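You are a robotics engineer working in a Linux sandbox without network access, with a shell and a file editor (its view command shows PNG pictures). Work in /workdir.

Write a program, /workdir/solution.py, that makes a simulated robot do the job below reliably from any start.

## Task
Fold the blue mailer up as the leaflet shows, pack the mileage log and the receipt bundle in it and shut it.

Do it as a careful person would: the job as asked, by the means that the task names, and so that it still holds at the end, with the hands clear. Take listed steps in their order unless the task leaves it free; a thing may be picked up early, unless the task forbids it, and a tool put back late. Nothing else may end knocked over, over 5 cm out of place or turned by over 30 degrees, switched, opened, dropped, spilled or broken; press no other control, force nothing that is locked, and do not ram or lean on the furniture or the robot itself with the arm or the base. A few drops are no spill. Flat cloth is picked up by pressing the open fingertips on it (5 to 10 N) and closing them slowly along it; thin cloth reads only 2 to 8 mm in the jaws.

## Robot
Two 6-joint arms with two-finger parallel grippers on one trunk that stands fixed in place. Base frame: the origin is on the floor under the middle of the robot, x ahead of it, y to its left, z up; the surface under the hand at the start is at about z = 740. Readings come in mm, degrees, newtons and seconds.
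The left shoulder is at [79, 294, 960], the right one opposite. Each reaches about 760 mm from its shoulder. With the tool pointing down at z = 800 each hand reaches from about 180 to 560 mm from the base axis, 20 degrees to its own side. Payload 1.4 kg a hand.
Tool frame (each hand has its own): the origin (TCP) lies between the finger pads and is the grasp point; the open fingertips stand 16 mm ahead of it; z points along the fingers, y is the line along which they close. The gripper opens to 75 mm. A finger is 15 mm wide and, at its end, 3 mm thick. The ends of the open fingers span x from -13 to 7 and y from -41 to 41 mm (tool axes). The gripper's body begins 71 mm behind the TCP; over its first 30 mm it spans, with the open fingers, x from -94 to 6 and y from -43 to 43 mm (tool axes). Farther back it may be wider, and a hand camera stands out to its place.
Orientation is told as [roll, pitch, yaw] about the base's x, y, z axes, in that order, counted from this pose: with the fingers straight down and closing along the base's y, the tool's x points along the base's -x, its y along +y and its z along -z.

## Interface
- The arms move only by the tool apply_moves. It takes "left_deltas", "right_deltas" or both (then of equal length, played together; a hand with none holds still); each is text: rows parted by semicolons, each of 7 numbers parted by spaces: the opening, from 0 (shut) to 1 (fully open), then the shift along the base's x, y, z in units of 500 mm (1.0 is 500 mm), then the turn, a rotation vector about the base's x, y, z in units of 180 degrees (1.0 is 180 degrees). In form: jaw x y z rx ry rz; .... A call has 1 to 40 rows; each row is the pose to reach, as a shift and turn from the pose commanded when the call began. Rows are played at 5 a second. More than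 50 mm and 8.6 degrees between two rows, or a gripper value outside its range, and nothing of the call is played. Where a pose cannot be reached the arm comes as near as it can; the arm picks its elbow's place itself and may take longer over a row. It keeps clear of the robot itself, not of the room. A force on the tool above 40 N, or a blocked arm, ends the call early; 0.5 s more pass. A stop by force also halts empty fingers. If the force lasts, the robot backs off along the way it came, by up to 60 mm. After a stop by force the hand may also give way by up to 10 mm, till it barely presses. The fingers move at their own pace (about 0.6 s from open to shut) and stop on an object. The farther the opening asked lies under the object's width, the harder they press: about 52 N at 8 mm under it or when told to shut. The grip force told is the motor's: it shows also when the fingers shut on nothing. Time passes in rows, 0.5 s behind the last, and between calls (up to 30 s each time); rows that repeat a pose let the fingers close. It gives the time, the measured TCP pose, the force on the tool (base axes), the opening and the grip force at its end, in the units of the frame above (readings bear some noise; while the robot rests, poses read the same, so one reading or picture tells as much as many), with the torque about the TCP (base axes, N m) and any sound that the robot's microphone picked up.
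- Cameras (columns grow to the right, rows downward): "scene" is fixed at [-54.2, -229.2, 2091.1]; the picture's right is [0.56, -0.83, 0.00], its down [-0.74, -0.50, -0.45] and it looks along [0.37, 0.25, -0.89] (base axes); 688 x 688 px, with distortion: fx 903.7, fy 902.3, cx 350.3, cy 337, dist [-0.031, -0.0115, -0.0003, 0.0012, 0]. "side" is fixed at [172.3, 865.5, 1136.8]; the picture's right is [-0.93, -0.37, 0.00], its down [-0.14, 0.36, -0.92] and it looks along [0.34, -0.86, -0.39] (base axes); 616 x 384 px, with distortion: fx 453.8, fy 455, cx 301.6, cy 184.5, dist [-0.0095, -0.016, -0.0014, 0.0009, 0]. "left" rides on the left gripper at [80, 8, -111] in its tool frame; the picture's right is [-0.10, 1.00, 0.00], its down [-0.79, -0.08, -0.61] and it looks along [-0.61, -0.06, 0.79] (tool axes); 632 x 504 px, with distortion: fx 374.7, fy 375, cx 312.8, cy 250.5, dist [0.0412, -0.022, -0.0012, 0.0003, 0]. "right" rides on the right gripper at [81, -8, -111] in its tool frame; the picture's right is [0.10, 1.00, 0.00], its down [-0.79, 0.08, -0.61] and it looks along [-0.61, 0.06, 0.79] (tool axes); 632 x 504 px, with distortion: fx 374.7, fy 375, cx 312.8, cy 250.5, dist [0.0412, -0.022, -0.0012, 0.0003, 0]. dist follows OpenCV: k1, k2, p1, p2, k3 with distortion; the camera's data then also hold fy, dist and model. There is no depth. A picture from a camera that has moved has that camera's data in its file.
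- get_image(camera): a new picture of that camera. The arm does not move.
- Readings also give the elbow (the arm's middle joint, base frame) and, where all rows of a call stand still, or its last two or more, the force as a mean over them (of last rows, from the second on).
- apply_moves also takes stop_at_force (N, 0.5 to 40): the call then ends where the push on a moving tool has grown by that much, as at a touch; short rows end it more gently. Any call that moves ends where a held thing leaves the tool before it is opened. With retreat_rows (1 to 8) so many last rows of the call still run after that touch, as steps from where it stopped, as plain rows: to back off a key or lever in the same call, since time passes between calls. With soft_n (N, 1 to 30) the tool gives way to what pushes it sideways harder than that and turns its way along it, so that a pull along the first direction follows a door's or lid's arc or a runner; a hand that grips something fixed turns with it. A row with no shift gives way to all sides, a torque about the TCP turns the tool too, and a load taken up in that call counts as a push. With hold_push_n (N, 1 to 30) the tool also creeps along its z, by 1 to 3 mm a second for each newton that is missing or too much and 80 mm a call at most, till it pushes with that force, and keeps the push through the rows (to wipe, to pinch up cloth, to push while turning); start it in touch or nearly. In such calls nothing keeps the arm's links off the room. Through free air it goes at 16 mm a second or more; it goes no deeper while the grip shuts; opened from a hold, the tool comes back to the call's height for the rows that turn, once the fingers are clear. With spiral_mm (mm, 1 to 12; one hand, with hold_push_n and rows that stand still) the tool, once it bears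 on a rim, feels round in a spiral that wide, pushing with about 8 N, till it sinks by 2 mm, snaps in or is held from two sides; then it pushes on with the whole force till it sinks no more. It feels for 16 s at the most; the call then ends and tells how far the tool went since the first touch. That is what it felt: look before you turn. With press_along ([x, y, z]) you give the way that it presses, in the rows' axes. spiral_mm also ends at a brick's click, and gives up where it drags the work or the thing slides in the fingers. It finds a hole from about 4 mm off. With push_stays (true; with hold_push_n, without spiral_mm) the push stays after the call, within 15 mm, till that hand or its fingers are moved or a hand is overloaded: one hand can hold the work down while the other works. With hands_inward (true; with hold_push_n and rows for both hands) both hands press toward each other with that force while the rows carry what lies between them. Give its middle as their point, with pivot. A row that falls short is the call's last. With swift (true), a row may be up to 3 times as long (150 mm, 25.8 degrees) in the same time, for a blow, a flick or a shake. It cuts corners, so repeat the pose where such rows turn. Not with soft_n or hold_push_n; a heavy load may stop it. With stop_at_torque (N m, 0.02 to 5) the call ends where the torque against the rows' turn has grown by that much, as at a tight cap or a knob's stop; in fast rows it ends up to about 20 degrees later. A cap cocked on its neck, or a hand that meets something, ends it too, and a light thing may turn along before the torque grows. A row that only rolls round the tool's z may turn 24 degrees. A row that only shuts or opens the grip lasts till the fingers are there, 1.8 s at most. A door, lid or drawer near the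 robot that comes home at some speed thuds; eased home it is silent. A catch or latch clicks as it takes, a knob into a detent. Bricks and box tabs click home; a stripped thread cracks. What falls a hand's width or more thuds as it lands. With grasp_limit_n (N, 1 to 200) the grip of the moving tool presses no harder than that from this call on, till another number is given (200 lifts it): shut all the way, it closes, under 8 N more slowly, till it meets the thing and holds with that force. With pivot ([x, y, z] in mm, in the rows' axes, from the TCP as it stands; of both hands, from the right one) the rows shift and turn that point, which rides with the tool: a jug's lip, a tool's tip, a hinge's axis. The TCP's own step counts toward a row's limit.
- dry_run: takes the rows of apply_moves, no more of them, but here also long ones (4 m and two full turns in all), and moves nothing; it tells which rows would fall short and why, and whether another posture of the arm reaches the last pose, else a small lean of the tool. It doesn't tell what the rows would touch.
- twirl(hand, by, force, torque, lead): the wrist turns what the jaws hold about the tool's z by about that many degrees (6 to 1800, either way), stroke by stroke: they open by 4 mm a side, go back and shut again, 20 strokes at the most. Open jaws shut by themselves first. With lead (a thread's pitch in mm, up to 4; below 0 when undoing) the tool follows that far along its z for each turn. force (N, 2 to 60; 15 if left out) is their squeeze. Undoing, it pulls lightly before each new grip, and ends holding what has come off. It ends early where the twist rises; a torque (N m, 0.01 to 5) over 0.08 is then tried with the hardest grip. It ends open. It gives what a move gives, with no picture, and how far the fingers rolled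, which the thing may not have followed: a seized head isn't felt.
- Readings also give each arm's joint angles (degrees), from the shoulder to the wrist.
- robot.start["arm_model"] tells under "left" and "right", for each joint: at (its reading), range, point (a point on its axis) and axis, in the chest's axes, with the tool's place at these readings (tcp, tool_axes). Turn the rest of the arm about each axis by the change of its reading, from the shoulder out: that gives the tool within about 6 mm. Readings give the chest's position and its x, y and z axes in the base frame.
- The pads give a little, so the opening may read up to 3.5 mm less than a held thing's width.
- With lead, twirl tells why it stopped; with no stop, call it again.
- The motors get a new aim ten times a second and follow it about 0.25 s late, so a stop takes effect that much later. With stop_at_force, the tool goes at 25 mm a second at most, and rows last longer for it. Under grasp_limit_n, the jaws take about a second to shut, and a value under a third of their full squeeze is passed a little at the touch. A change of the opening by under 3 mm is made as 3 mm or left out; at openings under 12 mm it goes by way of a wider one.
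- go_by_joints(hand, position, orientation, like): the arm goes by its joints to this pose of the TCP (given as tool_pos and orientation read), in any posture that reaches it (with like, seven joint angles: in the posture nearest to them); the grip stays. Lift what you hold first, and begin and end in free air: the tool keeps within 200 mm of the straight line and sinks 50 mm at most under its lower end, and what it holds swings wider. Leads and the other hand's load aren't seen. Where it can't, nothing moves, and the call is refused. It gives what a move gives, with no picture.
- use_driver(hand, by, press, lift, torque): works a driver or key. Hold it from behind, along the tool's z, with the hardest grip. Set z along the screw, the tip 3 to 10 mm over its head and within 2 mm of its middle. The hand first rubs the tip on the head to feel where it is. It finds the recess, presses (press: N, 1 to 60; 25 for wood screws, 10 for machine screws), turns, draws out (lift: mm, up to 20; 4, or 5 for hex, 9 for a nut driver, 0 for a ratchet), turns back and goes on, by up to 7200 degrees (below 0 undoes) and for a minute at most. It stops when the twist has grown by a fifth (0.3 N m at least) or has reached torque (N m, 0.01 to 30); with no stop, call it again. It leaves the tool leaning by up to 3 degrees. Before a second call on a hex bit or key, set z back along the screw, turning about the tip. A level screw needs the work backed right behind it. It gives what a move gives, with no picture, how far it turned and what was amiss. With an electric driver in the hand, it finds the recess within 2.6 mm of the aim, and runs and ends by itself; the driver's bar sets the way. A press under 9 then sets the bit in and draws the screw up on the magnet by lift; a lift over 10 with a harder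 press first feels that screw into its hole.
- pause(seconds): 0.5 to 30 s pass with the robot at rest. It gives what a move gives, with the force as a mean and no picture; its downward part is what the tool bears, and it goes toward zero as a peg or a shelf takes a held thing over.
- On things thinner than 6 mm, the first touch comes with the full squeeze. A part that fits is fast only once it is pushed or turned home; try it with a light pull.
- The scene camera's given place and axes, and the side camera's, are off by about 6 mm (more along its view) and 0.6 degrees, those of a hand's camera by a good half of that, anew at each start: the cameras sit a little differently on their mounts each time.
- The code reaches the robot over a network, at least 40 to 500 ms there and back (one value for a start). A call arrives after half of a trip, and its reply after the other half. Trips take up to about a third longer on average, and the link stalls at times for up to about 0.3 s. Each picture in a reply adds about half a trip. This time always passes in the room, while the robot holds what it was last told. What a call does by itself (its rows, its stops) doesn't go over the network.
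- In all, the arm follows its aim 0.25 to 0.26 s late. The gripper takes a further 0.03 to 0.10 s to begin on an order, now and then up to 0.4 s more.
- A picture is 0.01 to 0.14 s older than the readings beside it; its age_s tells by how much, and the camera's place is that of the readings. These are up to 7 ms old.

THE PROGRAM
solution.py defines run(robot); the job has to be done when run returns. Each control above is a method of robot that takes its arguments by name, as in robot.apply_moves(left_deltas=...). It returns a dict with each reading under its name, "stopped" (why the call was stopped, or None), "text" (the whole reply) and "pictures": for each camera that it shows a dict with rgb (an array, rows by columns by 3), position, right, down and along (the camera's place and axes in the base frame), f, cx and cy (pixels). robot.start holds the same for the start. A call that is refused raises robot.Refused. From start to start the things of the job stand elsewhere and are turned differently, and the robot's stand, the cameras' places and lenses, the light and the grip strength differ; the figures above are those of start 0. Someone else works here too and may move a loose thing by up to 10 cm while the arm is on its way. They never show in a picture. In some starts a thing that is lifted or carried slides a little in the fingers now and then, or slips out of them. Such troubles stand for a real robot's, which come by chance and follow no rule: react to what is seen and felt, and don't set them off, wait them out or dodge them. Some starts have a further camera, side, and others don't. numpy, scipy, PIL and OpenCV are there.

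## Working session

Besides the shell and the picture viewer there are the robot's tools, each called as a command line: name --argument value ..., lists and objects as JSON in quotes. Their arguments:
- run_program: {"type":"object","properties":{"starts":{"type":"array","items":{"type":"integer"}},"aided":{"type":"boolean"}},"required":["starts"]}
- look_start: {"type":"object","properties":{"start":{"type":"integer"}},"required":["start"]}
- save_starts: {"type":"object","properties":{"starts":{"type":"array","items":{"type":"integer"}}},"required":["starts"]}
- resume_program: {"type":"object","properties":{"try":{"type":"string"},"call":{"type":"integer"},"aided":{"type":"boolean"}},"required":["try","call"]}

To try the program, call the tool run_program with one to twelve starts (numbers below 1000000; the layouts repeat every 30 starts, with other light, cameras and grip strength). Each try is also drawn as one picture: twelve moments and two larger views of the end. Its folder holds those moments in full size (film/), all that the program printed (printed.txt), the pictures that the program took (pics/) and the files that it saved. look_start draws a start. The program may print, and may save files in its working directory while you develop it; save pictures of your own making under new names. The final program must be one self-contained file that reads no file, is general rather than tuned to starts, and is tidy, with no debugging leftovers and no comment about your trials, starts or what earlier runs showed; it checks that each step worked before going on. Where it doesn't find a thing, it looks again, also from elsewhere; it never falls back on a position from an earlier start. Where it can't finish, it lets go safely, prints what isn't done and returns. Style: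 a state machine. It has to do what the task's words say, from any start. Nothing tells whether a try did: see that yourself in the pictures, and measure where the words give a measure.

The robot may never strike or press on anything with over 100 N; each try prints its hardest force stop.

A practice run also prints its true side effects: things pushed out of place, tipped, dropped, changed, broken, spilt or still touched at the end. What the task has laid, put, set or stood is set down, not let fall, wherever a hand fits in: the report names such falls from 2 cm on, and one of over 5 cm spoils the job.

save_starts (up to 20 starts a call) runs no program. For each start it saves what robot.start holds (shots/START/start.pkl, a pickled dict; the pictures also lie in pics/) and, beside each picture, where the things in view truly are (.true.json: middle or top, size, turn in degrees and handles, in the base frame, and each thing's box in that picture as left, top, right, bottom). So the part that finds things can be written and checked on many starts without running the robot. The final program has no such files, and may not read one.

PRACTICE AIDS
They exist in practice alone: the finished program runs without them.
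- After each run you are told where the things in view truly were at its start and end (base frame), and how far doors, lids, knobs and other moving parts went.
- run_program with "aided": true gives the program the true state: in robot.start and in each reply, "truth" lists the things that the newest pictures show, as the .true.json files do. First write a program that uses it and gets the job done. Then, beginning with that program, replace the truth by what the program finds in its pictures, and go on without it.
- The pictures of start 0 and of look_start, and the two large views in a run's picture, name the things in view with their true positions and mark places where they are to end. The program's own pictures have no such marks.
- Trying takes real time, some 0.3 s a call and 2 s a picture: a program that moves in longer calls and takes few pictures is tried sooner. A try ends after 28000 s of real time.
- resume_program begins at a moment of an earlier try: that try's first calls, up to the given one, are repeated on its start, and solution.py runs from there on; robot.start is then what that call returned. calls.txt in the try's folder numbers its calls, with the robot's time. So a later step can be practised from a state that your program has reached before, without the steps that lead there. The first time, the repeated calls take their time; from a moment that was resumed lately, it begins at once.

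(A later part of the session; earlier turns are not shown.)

run_program --starts '[67,68,72,74,160,79,80,81,82,83,84,85]' --aided true

```text
start 67: the program ran to its end; ended at 799 s after 405 calls; force stops 0; side effects: none; picture: runs/160_start67/film.png
truly, at the start (base frame, mm): blue mailer middle [392.0, 230.0, 741.0], turned -62.0 degrees; mileage log middle [460.0, -196.0, 752.0], turned -175.0 degrees; blue mailer inside top [395.0, 232.0, 743.0], turned -62.0 degrees; receipt bundle middle [458.0, -96.0, 752.0], turned 176.0 degrees; blue mailer left front ear middle [281.0, 285.0, 741.0], turned to -0.0 degrees (shut 90.0, open 0.0); blue mailer front wall middle [327.0, 196.0, 741.0], turned to 0.0 degrees (shut 90.0, open 0.0); blue mailer left outer wall middle [340.0, 329.0, 741.0], turned to -0.0 degrees (shut 90.0, open 0.0); blue mailer left wall top middle [325.0, 356.0, 741.0], turned to -0.0 degrees (shut 90.0, open 0.0); blue mailer left back ear middle [409.0, 353.0, 741.0], turned to 0.0 degrees (shut 90.0, open 0.0); blue mailer back wall middle [457.0, 265.0, 741.0], turned to -0.0 degrees (shut 90.0, open 0.0); blue mailer left inner wall middle [311.0, 382.0, 741.0], turned to -0.0 degrees (shut 90.0, open 0.0); blue mailer right front ear middle [375.0, 108.0, 741.0], turned to -0.0 degrees (shut 90.0, open 0.0); blue mailer right outer wall middle [444.0, 132.0, 741.0], turned to -0.0 degrees (shut 90.0, open 0.0); blue mailer right back ear middle [503.0, 176.0, 741.0], turned to 0.0 degrees (shut 90.0, open 0.0); blue mailer left lid wing middle [478.0, 380.0, 741.0], turned to 0.0 degrees (shut 90.0, open 0.0); blue mailer lid middle [521.0, 299.0, 741.0], turned to -0.0 degrees (shut 90.0, open 0.0)
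truly, at the end (base frame, mm): blue mailer middle [387.0, 133.0, 741.0], turned -80.0 degrees; mileage log middle [399.0, 131.0, 751.0], turned -81.0 degrees; receipt bundle middle [393.0, 128.0, 767.0], turned -80.0 degrees; blue mailer left wall top middle [374.0, 212.0, 796.0], turned to 93.8 degrees (shut 90.0, open 0.0); blue mailer left front ear middle [348.0, 207.0, 768.0], turned to 89.4 degrees (shut 90.0, open 0.0); blue mailer left outer wall middle [373.0, 215.0, 769.0], turned to 89.5 degrees (shut 90.0, open 0.0); blue mailer left inner wall middle [375.0, 208.0, 769.0], turned to 85.5 degrees (shut 90.0, open 0.0); blue mailer left lid wing middle [377.0, 202.0, 775.0], turned to 95.1 degrees (shut 90.0, open 0.0); blue mailer lid middle [388.0, 133.0, 794.0], turned to 91.5 degrees (shut 90.0, open 0.0); blue mailer front wall middle [341.0, 125.0, 769.0], turned to 89.1 degrees (shut 90.0, open 0.0); blue mailer tuck flap middle [344.0, 125.0, 768.0], turned to 88.0 degrees (shut 90.0, open 0.0); blue mailer back wall middle [433.0, 140.0, 769.0], turned to 91.4 degrees (shut 90.0, open 0.0); records tray middle [459.0, -146.0, 745.0], turned -179.0 degrees; blue mailer right wall top middle [401.0, 54.0, 796.0], turned to 94.8 degrees (shut 90.0, open 0.0); blue mailer right lid wing middle [401.0, 62.0, 775.0], turned to 91.4 degrees (shut 90.0, open 0.0); blue mailer right inner wall middle [400.0, 57.0, 769.0], turned to 84.5 degrees (shut 90.0, open 0.0)
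truly, parts that move: blue mailer left front ear turns from 90 (shut) to 0 (open) degrees: -0 at the start, -0 to 157.6 on the way, 89.4 at the end; blue mailer front wall turns from 90 (shut) to 0 (open) degrees: 0 at the start, 0 to 101.5 on the way, 89.1 at the end; blue mailer left outer wall turns from 90 (shut) to 0 (open) degrees: -0 at the start, -3.9 to 90.4 on the way, 89.5 at the end; blue mailer left wall top turns from 90 (shut) to 0 (open) degrees: -0 at the start, -0.5 to 95 on the way, 93.8 at the end; blue mailer left back ear turns from 90 (shut) to 0 (open) degrees: 0 at the start, -57.4 to 155.2 on the way, 89.4 at the end; blue mailer back wall turns from 90 (shut) to 0 (open) degrees: -0 at the start, -0.5 to 154.6 on the way, 91.4 at the end; blue mailer left inner wall turns from 90 (shut) to 0 (open) degrees: -0 at the start, -0 to 110.7 on the way, 85.5 at the end; blue mailer right front ear turns from 90 (shut) to 0 (open) degrees: -0 at the start, -0 to 158.1 on the way, 89.4 at the end

start 68: the program ran to its end; ended at 664 s after 325 calls; force stops 0; side effects: none; picture: runs/160_start68/film.png
truly, at the start (base frame, mm): blue mailer middle [240.0, 17.0, 741.0], turned -102.0 degrees; mileage log middle [404.0, -377.0, 752.0], turned -123.0 degrees; blue mailer inside top [244.0, 16.0, 743.0], turned -102.0 degrees; receipt bundle middle [325.0, -316.0, 752.0], turned -132.0 degrees; blue mailer back wall middle [312.0, 1.0, 741.0], turned to -0.0 degrees (shut 90.0, open 0.0); blue mailer right back ear middle [289.0, -96.0, 741.0], turned to 0.0 degrees (shut 90.0, open 0.0); blue mailer right outer wall middle [216.0, -92.0, 741.0], turned to -0.0 degrees (shut 90.0, open 0.0); blue mailer lid middle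 [383.0, -14.0, 741.0], turned to -0.0 degrees (shut 90.0, open 0.0); blue mailer front wall middle [168.0, 33.0, 741.0], turned to 0.0 degrees (shut 90.0, open 0.0); blue mailer right wall top middle [210.0, -122.0, 741.0], turned to -0.0 degrees (shut 90.0, open 0.0); blue mailer left back ear middle [332.0, 99.0, 741.0], turned to 0.0 degrees (shut 90.0, open 0.0); blue mailer right lid wing middle [363.0, -104.0, 741.0], turned to 0.0 degrees (shut 90.0, open 0.0); blue mailer right front ear middle [148.0, -65.0, 741.0], turned to -0.0 degrees (shut 90.0, open 0.0); blue mailer left outer wall middle [264.0, 125.0, 741.0], turned to -0.0 degrees (shut 90.0, open 0.0); blue mailer right inner wall middle [203.0, -151.0, 741.0], turned to -0.0 degrees (shut 90.0, open 0.0); blue mailer left lid wing middle [403.0, 75.0, 741.0], turned to 0.0 degrees (shut 90.0, open 0.0)
truly, at the end (base frame, mm): blue mailer middle [351.0, 129.0, 741.0], turned -88.0 degrees; mileage log middle [362.0, 126.0, 751.0], turned -87.0 degrees; blue mailer inside top [355.0, 129.0, 743.0], turned -88.0 degrees; receipt bundle middle [356.0, 138.0, 767.0], turned -88.0 degrees; records tray middle [364.0, -347.0, 745.0], turned -127.0 degrees; blue mailer left lid wing middle [394.0, 222.0, 841.0], turned to 0.4 degrees (shut 90.0, open 0.0); blue mailer left wall top middle [349.0, 209.0, 796.0], turned to 92.9 degrees (shut 90.0, open 0.0); blue mailer left outer wall middle [348.0, 212.0, 769.0], turned to 89.5 degrees (shut 90.0, open 0.0); blue mailer left inner wall middle [349.0, 205.0, 769.0], turned to 86.4 degrees (shut 90.0, open 0.0); blue mailer tuck flap middle [393.0, 130.0, 910.0], turned to 9.4 degrees (shut 90.0, open 0.0); blue mailer lid middle [397.0, 131.0, 841.0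], turned to 0.7 degrees (shut 90.0, open 0.0); blue mailer front wall middle [305.0, 127.0, 769.0], turned to 89.5 degrees (shut 90.0, open 0.0); blue mailer back wall middle [398.0, 131.0, 769.0], turned to 90.0 degrees (shut 90.0, open 0.0); blue mailer right lid wing middle [380.0, 59.0, 841.0], turned to 92.6 degrees (shut 90.0, open 0.0); blue mailer right wall top middle [354.0, 49.0, 796.0], turned to 94.7 degrees (shut 90.0, open 0.0); blue mailer right inner wall middle [354.0, 53.0, 769.0], turned to 84.5 degrees (shut 90.0, open 0.0)
truly, parts that move: blue mailer back wall turns from 90 (shut) to 0 (open) degrees: -0 at the start, -0.4 to 155.8 on the way, 90 at the end; blue mailer right back ear turns from 90 (shut) to 0 (open) degrees: 0 at the start, -63.5 to 152.2 on the way, 89.4 at the end; blue mailer right outer wall turns from 90 (shut) to 0 (open) degrees: -0 at the start, -1.5 to 90.4 on the way, 89.5 at the end; blue mailer lid turns from 90 (shut) to 0 (open) degrees: -0 at the start, -3.7 to 1.4 on the way, 0.7 at the end; blue mailer front wall turns from 90 (shut) to 0 (open) degrees: 0 at the start, -0.2 to 100.8 on the way, 89.5 at the end; blue mailer right wall top turns from 90 (shut) to 0 (open) degrees: -0 at the start, -0 to 99.4 on the way, 94.7 at the end; blue mailer left back ear turns from 90 (shut) to 0 (open) degrees: 0 at the start, -63.6 to 157.1 on the way, 89.4 at the end; blue mailer right lid wing turns from 90 (shut) to 0 (open) degrees: 0 at the start, 0 to 157.6 on the way, 92.6 at the end

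start 72: the program ran to its end; ended at 1006 s after 442 calls; force stops 0; side effects: none; picture: runs/160_start72/film.png
truly, at the start (base frame, mm): blue mailer middle [392.0, 59.0, 741.0], turned -96.0 degrees; mileage log middle [505.0, -246.0, 752.0], turned 102.0 degrees; blue mailer inside top [396.0, 59.0, 743.0], turned -96.0 degrees; receipt bundle middle [605.0, -232.0, 752.0], turned 93.0 degrees; blue mailer left inner wall middle [411.0, 230.0, 741.0], turned to -0.0 degrees (shut 90.0, open 0.0); blue mailer left wall top middle [408.0, 200.0, 741.0], turned to -0.0 degrees (shut 90.0, open 0.0); blue mailer left front ear middle [331.0, 166.0, 741.0], turned to -0.0 degrees (shut 90.0, open 0.0); blue mailer left outer wall middle [405.0, 170.0, 741.0], turned to -0.0 degrees (shut 90.0, open 0.0); blue mailer left back ear middle [475.0, 150.0, 741.0], turned to 0.0 degrees (shut 90.0, open 0.0)
truly, at the end (base frame, mm): blue mailer middle [414.0, 133.0, 741.0], turned -80.0 degrees; mileage log middle [422.0, 130.0, 751.0], turned 98.0 degrees; blue mailer inside top [418.0, 134.0, 743.0], turned -80.0 degrees; receipt bundle middle [415.0, 135.0, 767.0], turned -83.0 degrees; blue mailer left wall top middle [401.0, 212.0, 796.0], turned to 93.8 degrees (shut 90.0, open 0.0); blue mailer left outer wall middle [400.0, 215.0, 769.0], turned to 89.5 degrees (shut 90.0, open 0.0); blue mailer left inner wall middle [401.0, 208.0, 769.0], turned to 85.4 degrees (shut 90.0, open 0.0); blue mailer left lid wing middle [403.0, 204.0, 775.0], turned to 91.3 degrees (shut 90.0, open 0.0); blue mailer lid middle [415.0, 133.0, 794.0], turned to 91.5 degrees (shut 90.0, open 0.0); blue mailer front wall middle [368.0, 125.0,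 769.0], turned to 89.1 degrees (shut 90.0, open 0.0); blue mailer tuck flap middle [371.0, 125.0, 768.0], turned to 88.0 degrees (shut 90.0, open 0.0); records tray middle [555.0, -239.0, 745.0], turned 98.0 degrees; blue mailer back wall middle [459.0, 141.0, 769.0], turned to 91.4 degrees (shut 90.0, open 0.0); blue mailer right wall top middle [428.0, 54.0, 796.0], turned to 94.7 degrees (shut 90.0, open 0.0); blue mailer right lid wing middle [428.0, 63.0, 775.0], turned to 91.6 degrees (shut 90.0, open 0.0); blue mailer right front ear middle [401.0, 49.0, 768.0], turned to 89.4 degrees (shut 90.0, open 0.0)
truly, parts that move: blue mailer left inner wall turns from 90 (shut) to 0 (open) degrees: -0 at the start, -0.9 to 110.9 on the way, 85.4 at the end; blue mailer left wall top turns from 90 (shut) to 0 (open) degrees: -0 at the start, -2.1 to 94 on the way, 93.8 at the end; blue mailer left front ear turns from 90 (shut) to 0 (open) degrees: -0 at the start, -0 to 158.5 on the way, 89.4 at the end; blue mailer left outer wall turns from 90 (shut) to 0 (open) degrees: -0 at the start, -2.9 to 90.5 on the way, 89.5 at the end; blue mailer left back ear turns from 90 (shut) to 0 (open) degrees: 0 at the start, -64.4 to 156.4 on the way, 89.4 at the end; blue mailer right inner wall turns from 90 (shut) to 0 (open) degrees: -0 at the start, -0 to 110.7 on the way, 84.5 at the end; blue mailer right wall top turns from 90 (shut) to 0 (open) degrees: -0 at the start, -0 to 99.1 on the way, 94.7 at the end; blue mailer front wall turns from 90 (shut) to 0 (open) degrees: 0 at the start, 0 to 99.2 on the way, 89.1 at the end

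start 74: the program ran to its end; ended at 270 s after 133 calls; force stops 0; side effects: none; picture: runs/160_start74/film.png
truly, at the start (base frame, mm): blue mailer middle [242.0, 129.0, 741.0], turned -105.0 degrees; mileage log middle [301.0, -246.0, 752.0], turned 58.0 degrees; blue mailer inside top [246.0, 128.0, 743.0], turned -105.0 degrees; receipt bundle middle [381.0, -306.0, 752.0], turned 49.0 degrees; records tray middle [341.0, -276.0, 745.0], turned 54.0 degrees; blue mailer back wall middle [314.0, 110.0, 741.0], turned to -0.0 degrees (shut 90.0, open 0.0); blue mailer right back ear middle [286.0, 14.0, 741.0], turned to 0.0 degrees (shut 90.0, open 0.0); blue mailer right outer wall middle [214.0, 22.0, 741.0], turned to -0.0 degrees (shut 90.0, open 0.0); blue mailer right wall top middle [206.0, -8.0, 741.0], turned to -0.0 degrees (shut 90.0, open 0.0); blue mailer front wall middle [171.0, 148.0, 741.0], turned to 0.0 degrees (shut 90.0, open 0.0); blue mailer right front ear middle [146.0, 51.0, 741.0], turned to -0.0 degrees (shut 90.0, open 0.0); blue mailer right lid wing middle [360.0, 3.0, 741.0], turned to 0.0 degrees (shut 90.0, open 0.0); blue mailer lid middle [384.0, 92.0, 741.0], turned to -0.0 degrees (shut 90.0, open 0.0); blue mailer right inner wall middle [198.0, -37.0, 741.0], turned to -0.0 degrees (shut 90.0, open 0.0); blue mailer left back ear middle [338.0, 208.0, 741.0], turned to 0.0 degrees (shut 90.0, open 0.0); blue mailer left outer wall middle [270.0, 237.0, 741.0], turned to -0.0 degrees (shut 90.0, open 0.0)
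truly, at the end (base frame, mm): blue mailer middle [242.0, 129.0, 741.0], turned -105.0 degrees; mileage log middle [301.0, -246.0, 752.0], turned 58.0 degrees; blue mailer inside top [246.0, 128.0, 743.0], turned -105.0 degrees; receipt bundle middle [381.0, -306.0, 752.0], turned 49.0 degrees; blue mailer left inner wall middle [286.0, 296.0, 741.0], turned to -0.0 degrees (shut 90.0, open 0.0); records tray middle [341.0, -276.0, 745.0], turned 54.0 degrees; blue mailer left wall top middle [278.0, 267.0, 741.0], turned to -0.0 degrees (shut 90.0, open 0.0); blue mailer left outer wall middle [270.0, 237.0, 741.0], turned to -0.0 degrees (shut 90.0, open 0.0); blue mailer left front ear middle [197.0, 245.0, 741.0], turned to -0.0 degrees (shut 90.0, open 0.0); blue mailer left back ear middle [338.0, 208.0, 741.0], turned to 0.0 degrees (shut 90.0, open 0.0); blue mailer left lid wing middle [407.0, 181.0, 741.0], turned to 0.0 degrees (shut 90.0, open 0.0); blue mailer front wall middle [171.0, 148.0, 741.0], turned to 0.0 degrees (shut 90.0, open 0.0); blue mailer back wall middle [314.0, 110.0, 741.0], turned to -0.0 degrees (shut 90.0, open 0.0); blue mailer lid middle [384.0, 92.0, 741.0], turned to -0.0 degrees (shut 90.0, open 0.0); blue mailer right inner wall middle [198.0, -37.0, 741.0], turned to -0.0 degrees (shut 90.0, open 0.0)
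truly, parts that move: blue mailer back wall turns from 90 (shut) to 0 (open) degrees: -0 at the start, -0 to -0 on the way, -0 at the end; blue mailer right back ear turns from 90 (shut) to 0 (open) degrees: 0 at the start, 0 to 0 on the way, 0 at the end; blue mailer right outer wall turns from 90 (shut) to 0 (open) degrees: -0 at the start, -0 to -0 on the way, -0 at the end; blue mailer right wall top turns from 90 (shut) to 0 (open) degrees: -0 at the start, -0 to -0 on the way, -0 at the end; blue mailer front wall turns from 90 (shut) to 0 (open) degrees: 0 at the start, 0 to 0 on the way, 0 at the end; blue mailer right front ear turns from 90 (shut) to 0 (open) degrees: -0 at the start, -0 to -0 on the way, -0 at the end; blue mailer right lid wing turns from 90 (shut) to 0 (open) degrees: 0 at the start, 0 to 0 on the way, 0 at the end; blue mailer lid turns from 90 (shut) to 0 (open) degrees: -0 at the start, -0 to -0 on the way, -0 at the end

start 160: the program ran to its end; ended at 827 s after 370 calls; force stops 0; side effects: none; picture: runs/160_start160/film.png
truly, at the start (base frame, mm): blue mailer middle [243.0, 183.0, 741.0], turned -57.0 degrees; mileage log middle [364.0, -192.0, 752.0], turned -113.0 degrees; blue mailer inside top [246.0, 185.0, 743.0], turned -57.0 degrees; receipt bundle middle [274.0, -148.0, 752.0], turned -122.0 degrees; blue mailer back wall middle [305.0, 223.0, 741.0], turned to -0.0 degrees (shut 90.0, open 0.0); blue mailer lid middle [366.0, 263.0, 741.0], turned to -0.0 degrees (shut 90.0, open 0.0); blue mailer right back ear middle [358.0, 139.0, 741.0], turned to 0.0 degrees (shut 90.0, open 0.0); blue mailer right lid wing middle [416.0, 186.0, 741.0], turned to 0.0 degrees (shut 90.0,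 open 0.0); blue mailer right front ear middle [236.0, 60.0, 741.0], turned to -0.0 degrees (shut 90.0, open 0.0); blue mailer right inner wall middle [336.0, 39.0, 741.0], turned to -0.0 degrees (shut 90.0, open 0.0); blue mailer left back ear middle [249.0, 306.0, 741.0], turned to 0.0 degrees (shut 90.0, open 0.0); blue mailer right wall top middle [320.0, 64.0, 741.0], turned to -0.0 degrees (shut 90.0, open 0.0); blue mailer left lid wing middle [316.0, 340.0, 741.0], turned to 0.0 degrees (shut 90.0, open 0.0); blue mailer tuck flap middle [424.0, 300.0, 741.0], turned to -0.0 degrees (shut 90.0, open 0.0); blue mailer right outer wall middle [303.0, 90.0, 741.0], turned to -0.0 degrees (shut 90.0, open 0.0); records tray middle [319.0, -170.0, 745.0], turned -117.0 degrees
truly, at the end (base frame, mm): blue mailer middle [388.0, 134.0, 741.0], turned -82.0 degrees; mileage log middle [401.0, 124.0, 751.0], turned -82.0 degrees; blue mailer inside top [392.0, 135.0, 743.0], turned -82.0 degrees; receipt bundle middle [393.0, 129.0, 767.0], turned -81.0 degrees; blue mailer left front ear middle [350.0, 210.0, 768.0], turned to 89.4 degrees (shut 90.0, open 0.0); blue mailer left outer wall middle [376.0, 217.0, 769.0], turned to 89.5 degrees (shut 90.0, open 0.0); blue mailer left inner wall middle [377.0, 210.0, 770.0], turned to 86.9 degrees (shut 90.0, open 0.0); blue mailer left lid wing middle [379.0, 205.0, 775.0], turned to 91.6 degrees (shut 90.0, open 0.0); blue mailer left back ear middle [402.0, 217.0, 767.0], turned to 89.4 degrees (shut 90.0, open 0.0); records tray middle [319.0, -170.0, 745.0], turned -117.0 degrees; blue mailer lid middle [388.0, 134.0, 794.0], turned to 91.5 degrees (shut 90.0, open 0.0); blue mailer front wall middle [342.0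, 127.0, 769.0], turned to 89.1 degrees (shut 90.0, open 0.0); blue mailer tuck flap middle [344.0, 128.0, 768.0], turned to 88.0 degrees (shut 90.0, open 0.0); blue mailer back wall middle [433.0, 141.0, 769.0], turned to 91.4 degrees (shut 90.0, open 0.0); blue mailer right wall top middle [400.0, 55.0, 796.0], turned to 94.7 degrees (shut 90.0, open 0.0); blue mailer right lid wing middle [400.0, 63.0, 775.0], turned to 90.9 degrees (shut 90.0, open 0.0)
truly, parts that move: blue mailer back wall turns from 90 (shut) to 0 (open) degrees: -0 at the start, -0.5 to 154.9 on the way, 91.4 at the end; blue mailer lid turns from 90 (shut) to 0 (open) degrees: -0 at the start, -2.4 to 91.5 on the way, 91.5 at the end; blue mailer right back ear turns from 90 (shut) to 0 (open) degrees: 0 at the start, -62.1 to 153.4 on the way, 89.4 at the end; blue mailer right lid wing turns from 90 (shut) to 0 (open) degrees: 0 at the start, 0 to 156.3 on the way, 90.9 at the end; blue mailer right front ear turns from 90 (shut) to 0 (open) degrees: -0 at the start, -0 to 157.3 on the way, 89.4 at the end; blue mailer right inner wall turns from 90 (shut) to 0 (open) degrees: -0 at the start, -0 to 110.7 on the way, 84.5 at the end; blue mailer left back ear turns from 90 (shut) to 0 (open) degrees: 0 at the start, -62.1 to 152.6 on the way, 89.4 at the end; blue mailer right wall top turns from 90 (shut) to 0 (open) degrees: -0 at the start, -0 to 99.2 on the way, 94.7 at the end

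start 79: the program ran to its end; ended at 739 s after 364 calls; force stops 0; side effects: none; picture: runs/160_start79/film.png
truly, at the start (base frame, mm): blue mailer middle [253.0, 153.0, 741.0], turned -91.0 degrees; mileage log middle [266.0, -293.0, 752.0], turned 123.0 degrees; blue mailer inside top [257.0, 153.0, 743.0], turned -91.0 degrees; receipt bundle middle [353.0, -244.0, 752.0], turned 114.0 degrees; blue mailer back wall middle [328.0, 152.0, 741.0], turned to -0.0 degrees (shut 90.0, open 0.0); blue mailer right back ear middle [324.0, 52.0, 741.0], turned to 0.0 degrees (shut 90.0, open 0.0); blue mailer lid middle [400.0, 151.0, 741.0], turned to -0.0 degrees (shut 90.0, open 0.0); blue mailer right lid wing middle [398.0, 59.0, 741.0], turned to 0.0 degrees (shut 90.0, open 0.0); blue mailer right outer wall middle [251.0, 42.0, 741.0], turned to -0.0 degrees (shut 90.0, open 0.0); blue mailer right wall top middle [251.0, 12.0, 741.0], turned to -0.0 degrees (shut 90.0, open 0.0); blue mailer left back ear middle [328.0, 252.0, 741.0], turned to 0.0 degrees (shut 90.0, open 0.0); blue mailer tuck flap middle [468.0, 150.0, 741.0], turned to -0.0 degrees (shut 90.0, open 0.0); blue mailer right inner wall middle [250.0, -18.0, 741.0], turned to -0.0 degrees (shut 90.0, open 0.0); blue mailer left lid wing middle [401.0, 242.0, 741.0], turned to 0.0 degrees (shut 90.0, open 0.0); blue mailer front wall middle [180.0, 155.0, 741.0], turned to 0.0 degrees (shut 90.0, open 0.0); blue mailer right front ear middle [179.0, 55.0, 741.0], turned to -0.0 degrees (shut 90.0, open 0.0)
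truly, at the end (base frame, mm): blue mailer middle [407.0, 133.0, 741.0], turned -82.0 degrees; mileage log middle [423.0, 130.0, 751.0], turned -82.0 degrees; blue mailer inside top [411.0, 134.0, 743.0], turned -82.0 degrees; receipt bundle middle [411.0, 130.0, 767.0], turned -83.0 degrees; records tray middle [310.0, -269.0, 745.0], turned 119.0 degrees; blue mailer left wall top middle [396.0, 213.0, 796.0], turned to 91.6 degrees (shut 90.0, open 0.0); blue mailer left front ear middle [369.0, 209.0, 768.0], turned to 89.4 degrees (shut 90.0, open 0.0); blue mailer left outer wall middle [395.0, 216.0, 769.0], turned to 89.5 degrees (shut 90.0, open 0.0); blue mailer left inner wall middle [396.0, 209.0, 770.0], turned to 87.6 degrees (shut 90.0, open 0.0); blue mailer left lid wing middle [399.0, 203.0, 775.0], turned to 94.7 degrees (shut 90.0, open 0.0); blue mailer left back ear middle [422.0, 216.0, 767.0], turned to 89.4 degrees (shut 90.0, open 0.0); blue mailer lid middle [408.0, 133.0, 794.0], turned to 91.5 degrees (shut 90.0, open 0.0); blue mailer front wall middle [361.0, 126.0, 769.0], turned to 89.1 degrees (shut 90.0, open 0.0); blue mailer tuck flap middle [364.0, 127.0, 768.0], turned to 88.0 degrees (shut 90.0, open 0.0); blue mailer back wall middle [453.0, 140.0, 769.0], turned to 91.4 degrees (shut 90.0, open 0.0); blue mailer right wall top middle [419.0, 54.0, 796.0], turned to 94.3 degrees (shut 90.0, open 0.0)
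truly, parts that move: blue mailer back wall turns from 90 (shut) to 0 (open) degrees: -0 at the start, -0.5 to 155.8 on the way, 91.4 at the end; blue mailer right back ear turns from 90 (shut) to 0 (open) degrees: 0 at the start, -63 to 147 on the way, 89.4 at the end; blue mailer lid turns from 90 (shut) to 0 (open) degrees: -0 at the start, -4.2 to 91.5 on the way, 91.5 at the end; blue mailer right lid wing turns from 90 (shut) to 0 (open) degrees: 0 at the start, 0 to 155.7 on the way, 90.5 at the end; blue mailer right outer wall turns from 90 (shut) to 0 (open) degrees: -0 at the start, -1.2 to 90.4 on the way, 89.5 at the end; blue mailer right wall top turns from 90 (shut) to 0 (open) degrees: -0 at the start, -0 to 99 on the way, 94.3 at the end; blue mailer left back ear turns from 90 (shut) to 0 (open) degrees: 0 at the start, -63.1 to 152.9 on the way, 89.4 at the end; blue mailer tuck flap turns from 90 (shut) to 0 (open) degrees: -0 at the start, -0.3 to 124.2 on the way, 88 at the end

start 80: the program ran to its end; ended at 879 s after 368 calls; force stops 0; side effects: none; picture: runs/160_start80/film.png
truly, at the start (base frame, mm): blue mailer middle [389.0, 226.0, 741.0], turned -56.0 degrees; mileage log middle [447.0, -178.0, 752.0], turned 111.0 degrees; blue mailer inside top [392.0, 228.0, 743.0], turned -56.0 degrees; receipt bundle middle [543.0, -149.0, 752.0], turned 102.0 degrees; blue mailer front wall middle [328.0, 184.0, 741.0], turned to 0.0 degrees (shut 90.0, open 0.0); blue mailer left front ear middle [273.0, 267.0, 741.0], turned to -0.0 degrees (shut 90.0, open 0.0); blue mailer right front ear middle [385.0, 102.0, 741.0], turned to -0.0 degrees (shut 90.0, open 0.0); blue mailer left outer wall middle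 [326.0, 317.0, 741.0], turned to -0.0 degrees (shut 90.0, open 0.0); blue mailer right outer wall middle [451.0, 134.0, 741.0], turned to -0.0 degrees (shut 90.0, open 0.0); blue mailer left wall top middle [309.0, 343.0, 741.0], turned to -0.0 degrees (shut 90.0, open 0.0); blue mailer back wall middle [450.0, 268.0, 741.0], turned to -0.0 degrees (shut 90.0, open 0.0); blue mailer right wall top middle [469.0, 109.0, 741.0], turned to -0.0 degrees (shut 90.0, open 0.0); blue mailer left inner wall middle [292.0, 368.0, 741.0], turned to -0.0 degrees (shut 90.0, open 0.0); blue mailer left back ear middle [392.0, 349.0, 741.0], turned to 0.0 degrees (shut 90.0, open 0.0); blue mailer right inner wall middle [486.0, 84.0, 741.0], turned to -0.0 degrees (shut 90.0, open 0.0); blue mailer right back ear middle [505.0, 184.0, 741.0], turned to 0.0 degrees (shut 90.0, open 0.0)
truly, at the end (base frame, mm): blue mailer middle [421.0, 133.0, 741.0], turned -81.0 degrees; mileage log middle [429.0, 132.0, 751.0], turned 98.0 degrees; blue mailer inside top [425.0, 134.0, 743.0], turned -81.0 degrees; receipt bundle middle [429.0, 129.0, 767.0], turned 98.0 degrees; blue mailer left wall top middle [408.0, 212.0, 796.0], turned to 94.7 degrees (shut 90.0, open 0.0); blue mailer left front ear middle [382.0, 208.0, 768.0], turned to 89.4 degrees (shut 90.0, open 0.0); blue mailer left outer wall middle [408.0, 216.0, 769.0], turned to 89.5 degrees (shut 90.0, open 0.0); blue mailer left inner wall middle [409.0, 209.0, 769.0], turned to 84.5 degrees (shut 90.0, open 0.0); blue mailer left lid wing middle [411.0, 203.0, 775.0], turned to 96.0 degrees (shut 90.0, open 0.0); blue mailer left back ear middle [434.0, 217.0, 767.0], turned to 89.4 degrees (shut 90.0, open 0.0);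 blue mailer lid middle [422.0, 133.0, 794.0], turned to 91.5 degrees (shut 90.0, open 0.0); blue mailer front wall middle [375.0, 126.0, 769.0], turned to 89.1 degrees (shut 90.0, open 0.0); blue mailer tuck flap middle [378.0, 126.0, 768.0], turned to 88.0 degrees (shut 90.0, open 0.0); records tray middle [495.0, -164.0, 745.0], turned 107.0 degrees; blue mailer back wall middle [467.0, 141.0, 769.0], turned to 91.4 degrees (shut 90.0, open 0.0); blue mailer right lid wing middle [434.0, 64.0, 775.0], turned to 94.4 degrees (shut 90.0, open 0.0)
truly, parts that move: blue mailer front wall turns from 90 (shut) to 0 (open) degrees: 0 at the start, 0 to 100.4 on the way, 89.1 at the end; blue mailer left front ear turns from 90 (shut) to 0 (open) degrees: -0 at the start, -0 to 156.4 on the way, 89.4 at the end; blue mailer right front ear turns from 90 (shut) to 0 (open) degrees: -0 at the start, -0 to 155.8 on the way, 89.4 at the end; blue mailer left outer wall turns from 90 (shut) to 0 (open) degrees: -0 at the start, -3.3 to 90.4 on the way, 89.5 at the end; blue mailer right outer wall turns from 90 (shut) to 0 (open) degrees: -0 at the start, -0.8 to 90.1 on the way, 89.5 at the end; blue mailer left wall top turns from 90 (shut) to 0 (open) degrees: -0 at the start, -2 to 95 on the way, 94.7 at the end; blue mailer back wall turns from 90 (shut) to 0 (open) degrees: -0 at the start, -0.5 to 155.9 on the way, 91.4 at the end; blue mailer right wall top turns from 90 (shut) to 0 (open) degrees: -0 at the start, -0 to 98.8 on the way, 93.5 at the end

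start 81: the program ran to its end; ended at 769 s after 366 calls; force stops 0; side effects: none; picture: runs/160_start81/film.png
truly, at the start (base frame, mm): blue mailer middle [259.0, 240.0, 741.0], turned -75.0 degrees; mileage log middle [419.0, -141.0, 752.0], turned 174.0 degrees; blue mailer inside top [263.0, 241.0, 743.0], turned -75.0 degrees; receipt bundle middle [437.0, -43.0, 752.0], turned 164.0 degrees; blue mailer back wall middle [330.0, 259.0, 741.0], turned to -0.0 degrees (shut 90.0, open 0.0); blue mailer left back ear middle [303.0, 355.0, 741.0], turned to 0.0 degrees (shut 90.0, open 0.0); blue mailer left outer wall middle [230.0, 347.0, 741.0], turned to -0.0 degrees (shut 90.0, open 0.0); blue mailer front wall middle [187.0, 221.0, 741.0], turned to 0.0 degrees (shut 90.0, open 0.0); blue mailer lid middle [400.0, 277.0, 741.0], turned to -0.0 degrees (shut 90.0, open 0.0); blue mailer left wall top middle [222.0, 377.0, 741.0], turned to -0.0 degrees (shut 90.0, open 0.0); blue mailer left front ear middle [163.0, 317.0, 741.0], turned to -0.0 degrees (shut 90.0, open 0.0); blue mailer left lid wing middle [376.0, 366.0, 741.0], turned to 0.0 degrees (shut 90.0, open 0.0); blue mailer right back ear middle [354.0, 162.0, 741.0], turned to 0.0 degrees (shut 90.0, open 0.0); blue mailer right outer wall middle [287.0, 132.0, 741.0], turned to -0.0 degrees (shut 90.0, open 0.0); blue mailer left inner wall middle [214.0, 406.0, 741.0], turned to -0.0 degrees (shut 90.0, open 0.0); blue mailer right front ear middle [214.0, 124.0, 741.0], turned to -0.0 degrees (shut 90.0, open 0.0)
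truly, at the end (base frame, mm): blue mailer middle [409.0, 134.0, 741.0], turned -80.0 degrees; mileage log middle [420.0, 134.0, 751.0], turned -82.0 degrees; blue mailer inside top [413.0, 134.0, 743.0], turned -80.0 degrees; receipt bundle middle [415.0, 129.0, 767.0], turned -84.0 degrees; blue mailer left wall top middle [395.0, 213.0, 796.0], turned to 94.7 degrees (shut 90.0, open 0.0); blue mailer left front ear middle [369.0, 208.0, 768.0], turned to 89.4 degrees (shut 90.0, open 0.0); blue mailer left outer wall middle [395.0, 216.0, 769.0], turned to 89.5 degrees (shut 90.0, open 0.0); blue mailer left inner wall middle [396.0, 209.0, 769.0], turned to 84.5 degrees (shut 90.0, open 0.0); blue mailer left lid wing middle [398.0, 203.0, 775.0], turned to 95.7 degrees (shut 90.0, open 0.0); blue mailer left back ear middle [421.0, 217.0, 767.0], turned to 89.4 degrees (shut 90.0, open 0.0); blue mailer lid middle [409.0, 134.0, 794.0], turned to 91.5 degrees (shut 90.0, open 0.0); blue mailer front wall middle [363.0, 126.0, 769.0], turned to 89.1 degrees (shut 90.0, open 0.0); blue mailer tuck flap middle [366.0, 126.0, 768.0], turned to 88.1 degrees (shut 90.0, open 0.0); blue mailer back wall middle [454.0, 141.0, 769.0], turned to 91.4 degrees (shut 90.0, open 0.0); records tray middle [431.0, -100.0, 745.0], turned 171.0 degrees; blue mailer right lid wing middle [422.0, 64.0, 775.0], turned to 93.7 degrees (shut 90.0, open 0.0)
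truly, parts that move: blue mailer back wall turns from 90 (shut) to 0 (open) degrees: -0 at the start, -0.4 to 156.4 on the way, 91.4 at the end; blue mailer left back ear turns from 90 (shut) to 0 (open) degrees: 0 at the start, -64.3 to 155.7 on the way, 89.4 at the end; blue mailer left outer wall turns from 90 (shut) to 0 (open) degrees: -0 at the start, -3.4 to 90.4 on the way, 89.5 at the end; blue mailer front wall turns from 90 (shut) to 0 (open) degrees: 0 at the start, 0 to 101 on the way, 89.1 at the end; blue mailer lid turns from 90 (shut) to 0 (open) degrees: -0 at the start, -5.6 to 91.5 on the way, 91.5 at the end; blue mailer left wall top turns from 90 (shut) to 0 (open) degrees: -0 at the start, -2.4 to 94.9 on the way, 94.7 at the end; blue mailer left front ear turns from 90 (shut) to 0 (open) degrees: -0 at the start, -0 to 161.4 on the way, 89.4 at the end; blue mailer left lid wing turns from 90 (shut) to 0 (open) degrees: 0 at the start, 0 to 162.3 on the way, 95.7 at the end

start 82: the program ran to its end; ended at 825 s after 370 calls; force stops 0; side effects: none; picture: runs/160_start82/film.png
truly, at the start (base frame, mm): blue mailer middle [277.0, 63.0, 741.0], turned -90.0 degrees; mileage log middle [375.0, -273.0, 752.0], turned 90.0 degrees; blue mailer inside top [281.0, 63.0, 743.0], turned -90.0 degrees; receipt bundle middle [475.0, -280.0, 752.0], turned 81.0 degrees; blue mailer back wall middle [351.0, 63.0, 741.0], turned to -0.0 degrees (shut 90.0, open 0.0); blue mailer left back ear middle [350.0, 163.0, 741.0], turned to 0.0 degrees (shut 90.0, open 0.0); blue mailer lid middle [423.0, 62.0, 741.0], turned to -0.0 degrees (shut 90.0, open 0.0); blue mailer left outer wall middle [277.0, 174.0, 741.0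], turned to -0.0 degrees (shut 90.0, open 0.0); blue mailer left lid wing middle [424.0, 154.0, 741.0], turned to 0.0 degrees (shut 90.0, open 0.0); blue mailer right back ear middle [348.0, -37.0, 741.0], turned to 0.0 degrees (shut 90.0, open 0.0); blue mailer front wall middle [203.0, 64.0, 741.0], turned to 0.0 degrees (shut 90.0, open 0.0); blue mailer left wall top middle [277.0, 205.0, 741.0], turned to -0.0 degrees (shut 90.0, open 0.0); blue mailer right outer wall middle [276.0, -48.0, 741.0], turned to -0.0 degrees (shut 90.0, open 0.0); blue mailer right lid wing middle [422.0, -29.0, 741.0], turned to 0.0 degrees (shut 90.0, open 0.0); blue mailer left front ear middle [205.0, 164.0, 741.0], turned to -0.0 degrees (shut 90.0, open 0.0); blue mailer left inner wall middle [278.0, 235.0, 741.0], turned to -0.0 degrees (shut 90.0, open 0.0)
truly, at the end (base frame, mm): blue mailer middle [437.0, 130.0, 741.0], turned -83.0 degrees; mileage log middle [446.0, 130.0, 751.0], turned 95.0 degrees; blue mailer inside top [441.0, 130.0, 743.0], turned -83.0 degrees; receipt bundle middle [441.0, 126.0, 767.0], turned -87.0 degrees; records tray middle [425.0, -277.0, 745.0], turned 86.0 degrees; blue mailer left wall top middle [426.0, 209.0, 796.0], turned to 93.8 degrees (shut 90.0, open 0.0); blue mailer left front ear middle [400.0, 206.0, 768.0], turned to 89.4 degrees (shut 90.0, open 0.0); blue mailer left outer wall middle [426.0, 213.0, 769.0], turned to 89.5 degrees (shut 90.0, open 0.0); blue mailer left inner wall middle [427.0, 206.0, 769.0], turned to 85.4 degrees (shut 90.0, open 0.0); blue mailer left lid wing middle [429.0, 200.0, 775.0], turned to 95.0 degrees (shut 90.0, open 0.0); blue mailer left back ear middle [452.0, 213.0, 767.0], turned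 to 89.4 degrees (shut 90.0, open 0.0); blue mailer lid middle [437.0, 130.0, 794.0], turned to 91.5 degrees (shut 90.0, open 0.0); blue mailer front wall middle [390.0, 124.0, 769.0], turned to 89.1 degrees (shut 90.0, open 0.0); blue mailer tuck flap middle [393.0, 124.0, 768.0], turned to 88.0 degrees (shut 90.0, open 0.0); blue mailer back wall middle [482.0, 136.0, 769.0], turned to 91.4 degrees (shut 90.0, open 0.0); blue mailer right wall top middle [447.0, 50.0, 796.0], turned to 94.2 degrees (shut 90.0, open 0.0)
truly, parts that move: blue mailer back wall turns from 90 (shut) to 0 (open) degrees: -0 at the start, -0.3 to 152.4 on the way, 91.4 at the end; blue mailer left back ear turns from 90 (shut) to 0 (open) degrees: 0 at the start, -49.6 to 147.6 on the way, 89.4 at the end; blue mailer lid turns from 90 (shut) to 0 (open) degrees: -0 at the start, -2.5 to 91.5 on the way, 91.5 at the end; blue mailer left outer wall turns from 90 (shut) to 0 (open) degrees: -0 at the start, -3.1 to 90.4 on the way, 89.5 at the end; blue mailer left lid wing turns from 90 (shut) to 0 (open) degrees: 0 at the start, -0.5 to 160.9 on the way, 95 at the end; blue mailer right back ear turns from 90 (shut) to 0 (open) degrees: 0 at the start, -49.6 to 147.7 on the way, 89.4 at the end; blue mailer front wall turns from 90 (shut) to 0 (open) degrees: 0 at the start, 0 to 101.8 on the way, 89.1 at the end; blue mailer left wall top turns from 90 (shut) to 0 (open) degrees: -0 at the start, -0 to 99.1 on the way, 93.8 at the end

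start 83: the program ran to its end; ended at 734 s after 361 calls; force stops 0; side effects: none; picture: runs/160_start83/film.png
truly, at the start (base frame, mm): blue mailer middle [269.0, 270.0, 741.0], turned -63.0 degrees; mileage log middle [300.0, -77.0, 752.0], turned 20.0 degrees; blue mailer inside top [273.0, 272.0, 743.0], turned -63.0 degrees; receipt bundle middle [327.0, -173.0, 752.0], turned 11.0 degrees; records tray middle [314.0, -125.0, 745.0], turned 16.0 degrees; blue mailer back wall middle [335.0, 304.0, 741.0], turned to -0.0 degrees (shut 90.0, open 0.0); blue mailer right inner wall middle [349.0, 117.0, 741.0], turned to -0.0 degrees (shut 90.0, open 0.0); blue mailer right front ear middle [251.0, 148.0, 741.0], turned to -0.0 degrees (shut 90.0, open 0.0); blue mailer front wall middle [204.0, 236.0, 741.0], turned to 0.0 degrees (shut 90.0, open 0.0); blue mailer right wall top middle [335.0, 144.0, 741.0], turned to -0.0 degrees (shut 90.0, open 0.0); blue mailer right back ear middle [380.0, 215.0, 741.0], turned to 0.0 degrees (shut 90.0, open 0.0); blue mailer right outer wall middle [321.0, 171.0, 741.0], turned to -0.0 degrees (shut 90.0, open 0.0); blue mailer left back ear middle [287.0, 392.0, 741.0], turned to 0.0 degrees (shut 90.0, open 0.0); blue mailer left outer wall middle [218.0, 368.0, 741.0], turned to -0.0 degrees (shut 90.0, open 0.0); blue mailer lid middle [399.0, 337.0, 741.0], turned to -0.0 degrees (shut 90.0, open 0.0); blue mailer left front ear middle [159.0, 325.0, 741.0], turned to -0.0 degrees (shut 90.0, open 0.0)
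truly, at the end (base frame, mm): blue mailer middle [399.0, 225.0, 741.0], turned -85.0 degrees; mileage log middle [300.0, -79.0, 752.0], turned 20.0 degrees; blue mailer inside top [403.0, 225.0, 743.0], turned -85.0 degrees; receipt bundle middle [327.0, -175.0, 752.0], turned 11.0 degrees; blue mailer left wall top middle [389.0, 342.0, 788.0], turned to 34.0 degrees (shut 90.0, open 0.0); blue mailer left inner wall middle [391.0, 317.0, 800.0], turned to 76.4 degrees (shut 90.0, open 0.0); blue mailer left lid wing middle [443.0, 321.0, 841.0], turned to 0.6 degrees (shut 90.0, open 0.0); blue mailer left front ear middle [349.0, 301.0, 774.0], turned to 89.2 degrees (shut 90.0, open 0.0); blue mailer left outer wall middle [390.0, 325.0, 763.0], turned to 51.4 degrees (shut 90.0, open 0.0); blue mailer left back ear middle [420.0, 308.0, 769.0], turned to 88.2 degrees (shut 90.0, open 0.0); blue mailer tuck flap middle [454.0, 230.0, 910.0], turned to -0.0 degrees (shut 90.0, open 0.0); blue mailer lid middle [451.0, 229.0, 841.0], turned to 0.3 degrees (shut 90.0, open 0.0); blue mailer front wall middle [338.0, 220.0, 764.0], turned to 57.5 degrees (shut 90.0, open 0.0); blue mailer back wall middle [447.0, 229.0, 769.0], turned to 86.7 degrees (shut 90.0, open 0.0); blue mailer right lid wing middle [458.0, 138.0, 841.0], turned to -0.0 degrees (shut 90.0, open 0.0); blue mailer right front ear middle [347.0, 120.0, 763.0], turned to 0.0 degrees (shut 90.0, open 0.0)
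truly, parts that move: blue mailer back wall turns from 90 (shut) to 0 (open) degrees: -0 at the start, -0.5 to 157.4 on the way, 86.7 at the end; blue mailer right inner wall turns from 90 (shut) to 0 (open) degrees: -0 at the start, -0 to -0 on the way, 0 at the end; blue mailer right front ear turns from 90 (shut) to 0 (open) degrees: -0 at the start, -0 to -0 on the way, 0 at the end; blue mailer front wall turns from 90 (shut) to 0 (open) degrees: 0 at the start, 0 to 100.9 on the way, 57.5 at the end; blue mailer right wall top turns from 90 (shut) to 0 (open) degrees: -0 at the start, -0 to 0.1 on the way, 0.1 at the end; blue mailer right back ear turns from 90 (shut) to 0 (open) degrees: 0 at the start, -68 to 0 on the way, -27.5 at the end; blue mailer right outer wall turns from 90 (shut) to 0 (open) degrees: -0 at the start, -0.2 to 1.7 on the way, 0.4 at the end; blue mailer left back ear turns from 90 (shut) to 0 (open) degrees: 0 at the start, -68.1 to 151.4 on the way, 88.2 at the end

start 84: the program ran to its end; ended at 904 s after 406 calls; force stops 0; side effects: none; picture: runs/160_start84/film.png
truly, at the start (base frame, mm): blue mailer middle [250.0, 293.0, 741.0], turned -90.0 degrees; mileage log middle [322.0, -94.0, 752.0], turned 3.0 degrees; blue mailer inside top [254.0, 293.0, 743.0], turned -90.0 degrees; receipt bundle middle [320.0, -194.0, 752.0], turned -6.0 degrees; blue mailer right inner wall middle [250.0, 121.0, 741.0], turned to -0.0 degrees (shut 90.0, open 0.0); blue mailer right wall top middle [250.0, 151.0, 741.0], turned to -0.0 degrees (shut 90.0, open 0.0); records tray middle [321.0, -144.0, 745.0], turned -1.0 degrees; blue mailer right outer wall middle [250.0, 182.0, 741.0], turned to -0.0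 degrees (shut 90.0, open 0.0); blue mailer front wall middle [176.0, 293.0, 741.0], turned to 0.0 degrees (shut 90.0, open 0.0); blue mailer back wall middle [324.0, 293.0, 741.0], turned to -0.0 degrees (shut 90.0, open 0.0); blue mailer right back ear middle [322.0, 193.0, 741.0], turned to 0.0 degrees (shut 90.0, open 0.0); blue mailer left outer wall middle [250.0, 404.0, 741.0], turned to -0.0 degrees (shut 90.0, open 0.0); blue mailer left front ear middle [177.0, 393.0, 741.0], turned to -0.0 degrees (shut 90.0, open 0.0); blue mailer left back ear middle [322.0, 393.0, 741.0], turned to 0.0 degrees (shut 90.0, open 0.0); blue mailer right front ear middle [177.0, 193.0, 741.0], turned to -0.0 degrees (shut 90.0, open 0.0); blue mailer left wall top middle [250.0, 435.0, 741.0], turned to -0.0 degrees (shut 90.0, open 0.0)
truly, at the end (base frame, mm): blue mailer middle [392.0, 138.0, 741.0], turned -79.0 degrees; mileage log middle [402.0, 134.0, 751.0], turned 101.0 degrees; receipt bundle middle [396.0, 140.0, 767.0], turned 102.0 degrees; blue mailer left wall top middle [377.0, 217.0, 796.0], turned to 91.2 degrees (shut 90.0, open 0.0); blue mailer left outer wall middle [376.0, 220.0, 769.0], turned to 89.5 degrees (shut 90.0, open 0.0); blue mailer left inner wall middle [377.0, 213.0, 770.0], turned to 88.0 degrees (shut 90.0, open 0.0); blue mailer left lid wing middle [380.0, 208.0, 775.0], turned to 92.2 degrees (shut 90.0, open 0.0); records tray middle [321.0, -144.0, 745.0], turned -1.0 degrees; blue mailer lid middle [392.0, 138.0, 794.0], turned to 91.5 degrees (shut 90.0, open 0.0); blue mailer front wall middle [345.0, 129.0, 769.0], turned to 89.1 degrees (shut 90.0, open 0.0); blue mailer tuck flap middle [348.0, 130.0, 768.0], turned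 to 88.0 degrees (shut 90.0, open 0.0); blue mailer back wall middle [437.0, 147.0, 769.0], turned to 91.4 degrees (shut 90.0, open 0.0); blue mailer right lid wing middle [406.0, 69.0, 775.0], turned to 93.9 degrees (shut 90.0, open 0.0); blue mailer right wall top middle [407.0, 59.0, 796.0], turned to 94.5 degrees (shut 90.0, open 0.0); blue mailer right inner wall middle [406.0, 63.0, 769.0], turned to 84.7 degrees (shut 90.0, open 0.0); blue mailer right outer wall middle [407.0, 56.0, 769.0], turned to 89.5 degrees (shut 90.0, open 0.0)
truly, parts that move: blue mailer right inner wall turns from 90 (shut) to 0 (open) degrees: -0 at the start, -0.2 to 109.8 on the way, 84.7 at the end; blue mailer right wall top turns from 90 (shut) to 0 (open) degrees: -0 at the start, -0 to 99.3 on the way, 94.5 at the end; blue mailer right outer wall turns from 90 (shut) to 0 (open) degrees: -0 at the start, -1.7 to 90.4 on the way, 89.5 at the end; blue mailer front wall turns from 90 (shut) to 0 (open) degrees: 0 at the start, -0.6 to 97.9 on the way, 89.1 at the end; blue mailer back wall turns from 90 (shut) to 0 (open) degrees: -0 at the start, -0.8 to 161.5 on the way, 91.4 at the end; blue mailer right back ear turns from 90 (shut) to 0 (open) degrees: 0 at the start, -74.9 to 151.5 on the way, 89.4 at the end; blue mailer left outer wall turns from 90 (shut) to 0 (open) degrees: -0 at the start, -3 to 90.4 on the way, 89.5 at the end; blue mailer left front ear turns from 90 (shut) to 0 (open) degrees: -0 at the start, -0 to 157.8 on the way, 89.4 at the end

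start 85: the program ran to its end; ended at 872 s after 428 calls; force stops 0; side effects: none; picture: runs/160_start85/film.png
truly, at the start (base frame, mm): blue mailer middle [244.0, 129.0, 741.0], turned -89.0 degrees; mileage log middle [391.0, -274.0, 752.0], turned 5.0 degrees; blue mailer inside top [248.0, 129.0, 743.0], turned -89.0 degrees; receipt bundle middle [393.0, -374.0, 752.0], turned -4.0 degrees; blue mailer right back ear middle [318.0, 30.0, 741.0], turned to 0.0 degrees (shut 90.0, open 0.0); blue mailer right outer wall middle [246.0, 18.0, 741.0], turned to -0.0 degrees (shut 90.0, open 0.0); blue mailer right wall top middle [247.0, -13.0, 741.0], turned to -0.0 degrees (shut 90.0, open 0.0); blue mailer back wall middle [318.0, 130.0, 741.0], turned to -0.0 degrees (shut 90.0, open 0.0); blue mailer right inner wall middle [247.0, -43.0, 741.0], turned to -0.0 degrees (shut 90.0, open 0.0); blue mailer right lid wing middle [392.0, 40.0, 741.0], turned to 0.0 degrees (shut 90.0, open 0.0); blue mailer front wall middle [171.0, 127.0, 741.0], turned to 0.0 degrees (shut 90.0, open 0.0); blue mailer lid middle [391.0, 131.0, 741.0], turned to -0.0 degrees (shut 90.0, open 0.0); blue mailer left back ear middle [315.0, 230.0, 741.0], turned to 0.0 degrees (shut 90.0, open 0.0); blue mailer left outer wall middle [242.0, 240.0, 741.0], turned to -0.0 degrees (shut 90.0, open 0.0); blue mailer tuck flap middle [459.0, 133.0, 741.0], turned to -0.0 degrees (shut 90.0, open 0.0); blue mailer left lid wing middle [389.0, 223.0, 741.0], turned to 0.0 degrees (shut 90.0, open 0.0)
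truly, at the end (base frame, mm): blue mailer middle [408.0, 141.0, 741.0], turned -82.0 degrees; mileage log middle [418.0, 139.0, 751.0], turned 98.0 degrees; receipt bundle middle [414.0, 145.0, 767.0], turned 99.0 degrees; records tray middle [392.0, -324.0, 745.0], turned 1.0 degrees; blue mailer left wall top middle [397.0, 220.0, 796.0], turned to 94.7 degrees (shut 90.0, open 0.0); blue mailer left outer wall middle [397.0, 224.0, 769.0], turned to 89.5 degrees (shut 90.0, open 0.0); blue mailer left inner wall middle [398.0, 217.0, 769.0], turned to 84.5 degrees (shut 90.0, open 0.0); blue mailer left lid wing middle [399.0, 213.0, 775.0], turned to 89.6 degrees (shut 90.0, open 0.0); blue mailer lid middle [408.0, 141.0, 794.0], turned to 91.3 degrees (shut 90.0, open 0.0); blue mailer front wall middle [361.0, 135.0, 769.0], turned to 89.1 degrees (shut 90.0, open 0.0); blue mailer tuck flap middle [364.0, 135.0, 768.0], turned to 88.3 degrees (shut 90.0, open 0.0); blue mailer back wall middle [453.0, 147.0, 769.0], turned to 91.4 degrees (shut 90.0, open 0.0); blue mailer right wall top middle [418.0, 61.0, 796.0], turned to 94.7 degrees (shut 90.0, open 0.0); blue mailer right lid wing middle [418.0, 71.0, 775.0], turned to 93.4 degrees (shut 90.0, open 0.0); blue mailer right inner wall middle [418.0, 65.0, 769.0], turned to 84.6 degrees (shut 90.0, open 0.0); blue mailer right outer wall middle [419.0, 58.0, 769.0], turned to 89.5 degrees (shut 90.0, open 0.0)
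truly, parts that move: blue mailer right back ear turns from 90 (shut) to 0 (open) degrees: 0 at the start, -55.3 to 156.5 on the way, 89.4 at the end; blue mailer right outer wall turns from 90 (shut) to 0 (open) degrees: -0 at the start, -1.2 to 90 on the way, 89.5 at the end; blue mailer right wall top turns from 90 (shut) to 0 (open) degrees: -0 at the start, -0 to 99 on the way, 94.7 at the end; blue mailer back wall turns from 90 (shut) to 0 (open) degrees: -0 at the start, -0.8 to 153 on the way, 91.4 at the end; blue mailer right inner wall turns from 90 (shut) to 0 (open) degrees: -0 at the start, -0.6 to 110.3 on the way, 84.6 at the end; blue mailer right lid wing turns from 90 (shut) to 0 (open) degrees: 0 at the start, -0.1 to 158.5 on the way, 93.4 at the end; blue mailer front wall turns from 90 (shut) to 0 (open) degrees: 0 at the start, -0.4 to 103.9 on the way, 89.1 at the end; blue mailer lid turns from 90 (shut) to 0 (open) degrees: -0 at the start, -4.5 to 91.5 on the way, 91.3 at the end
```

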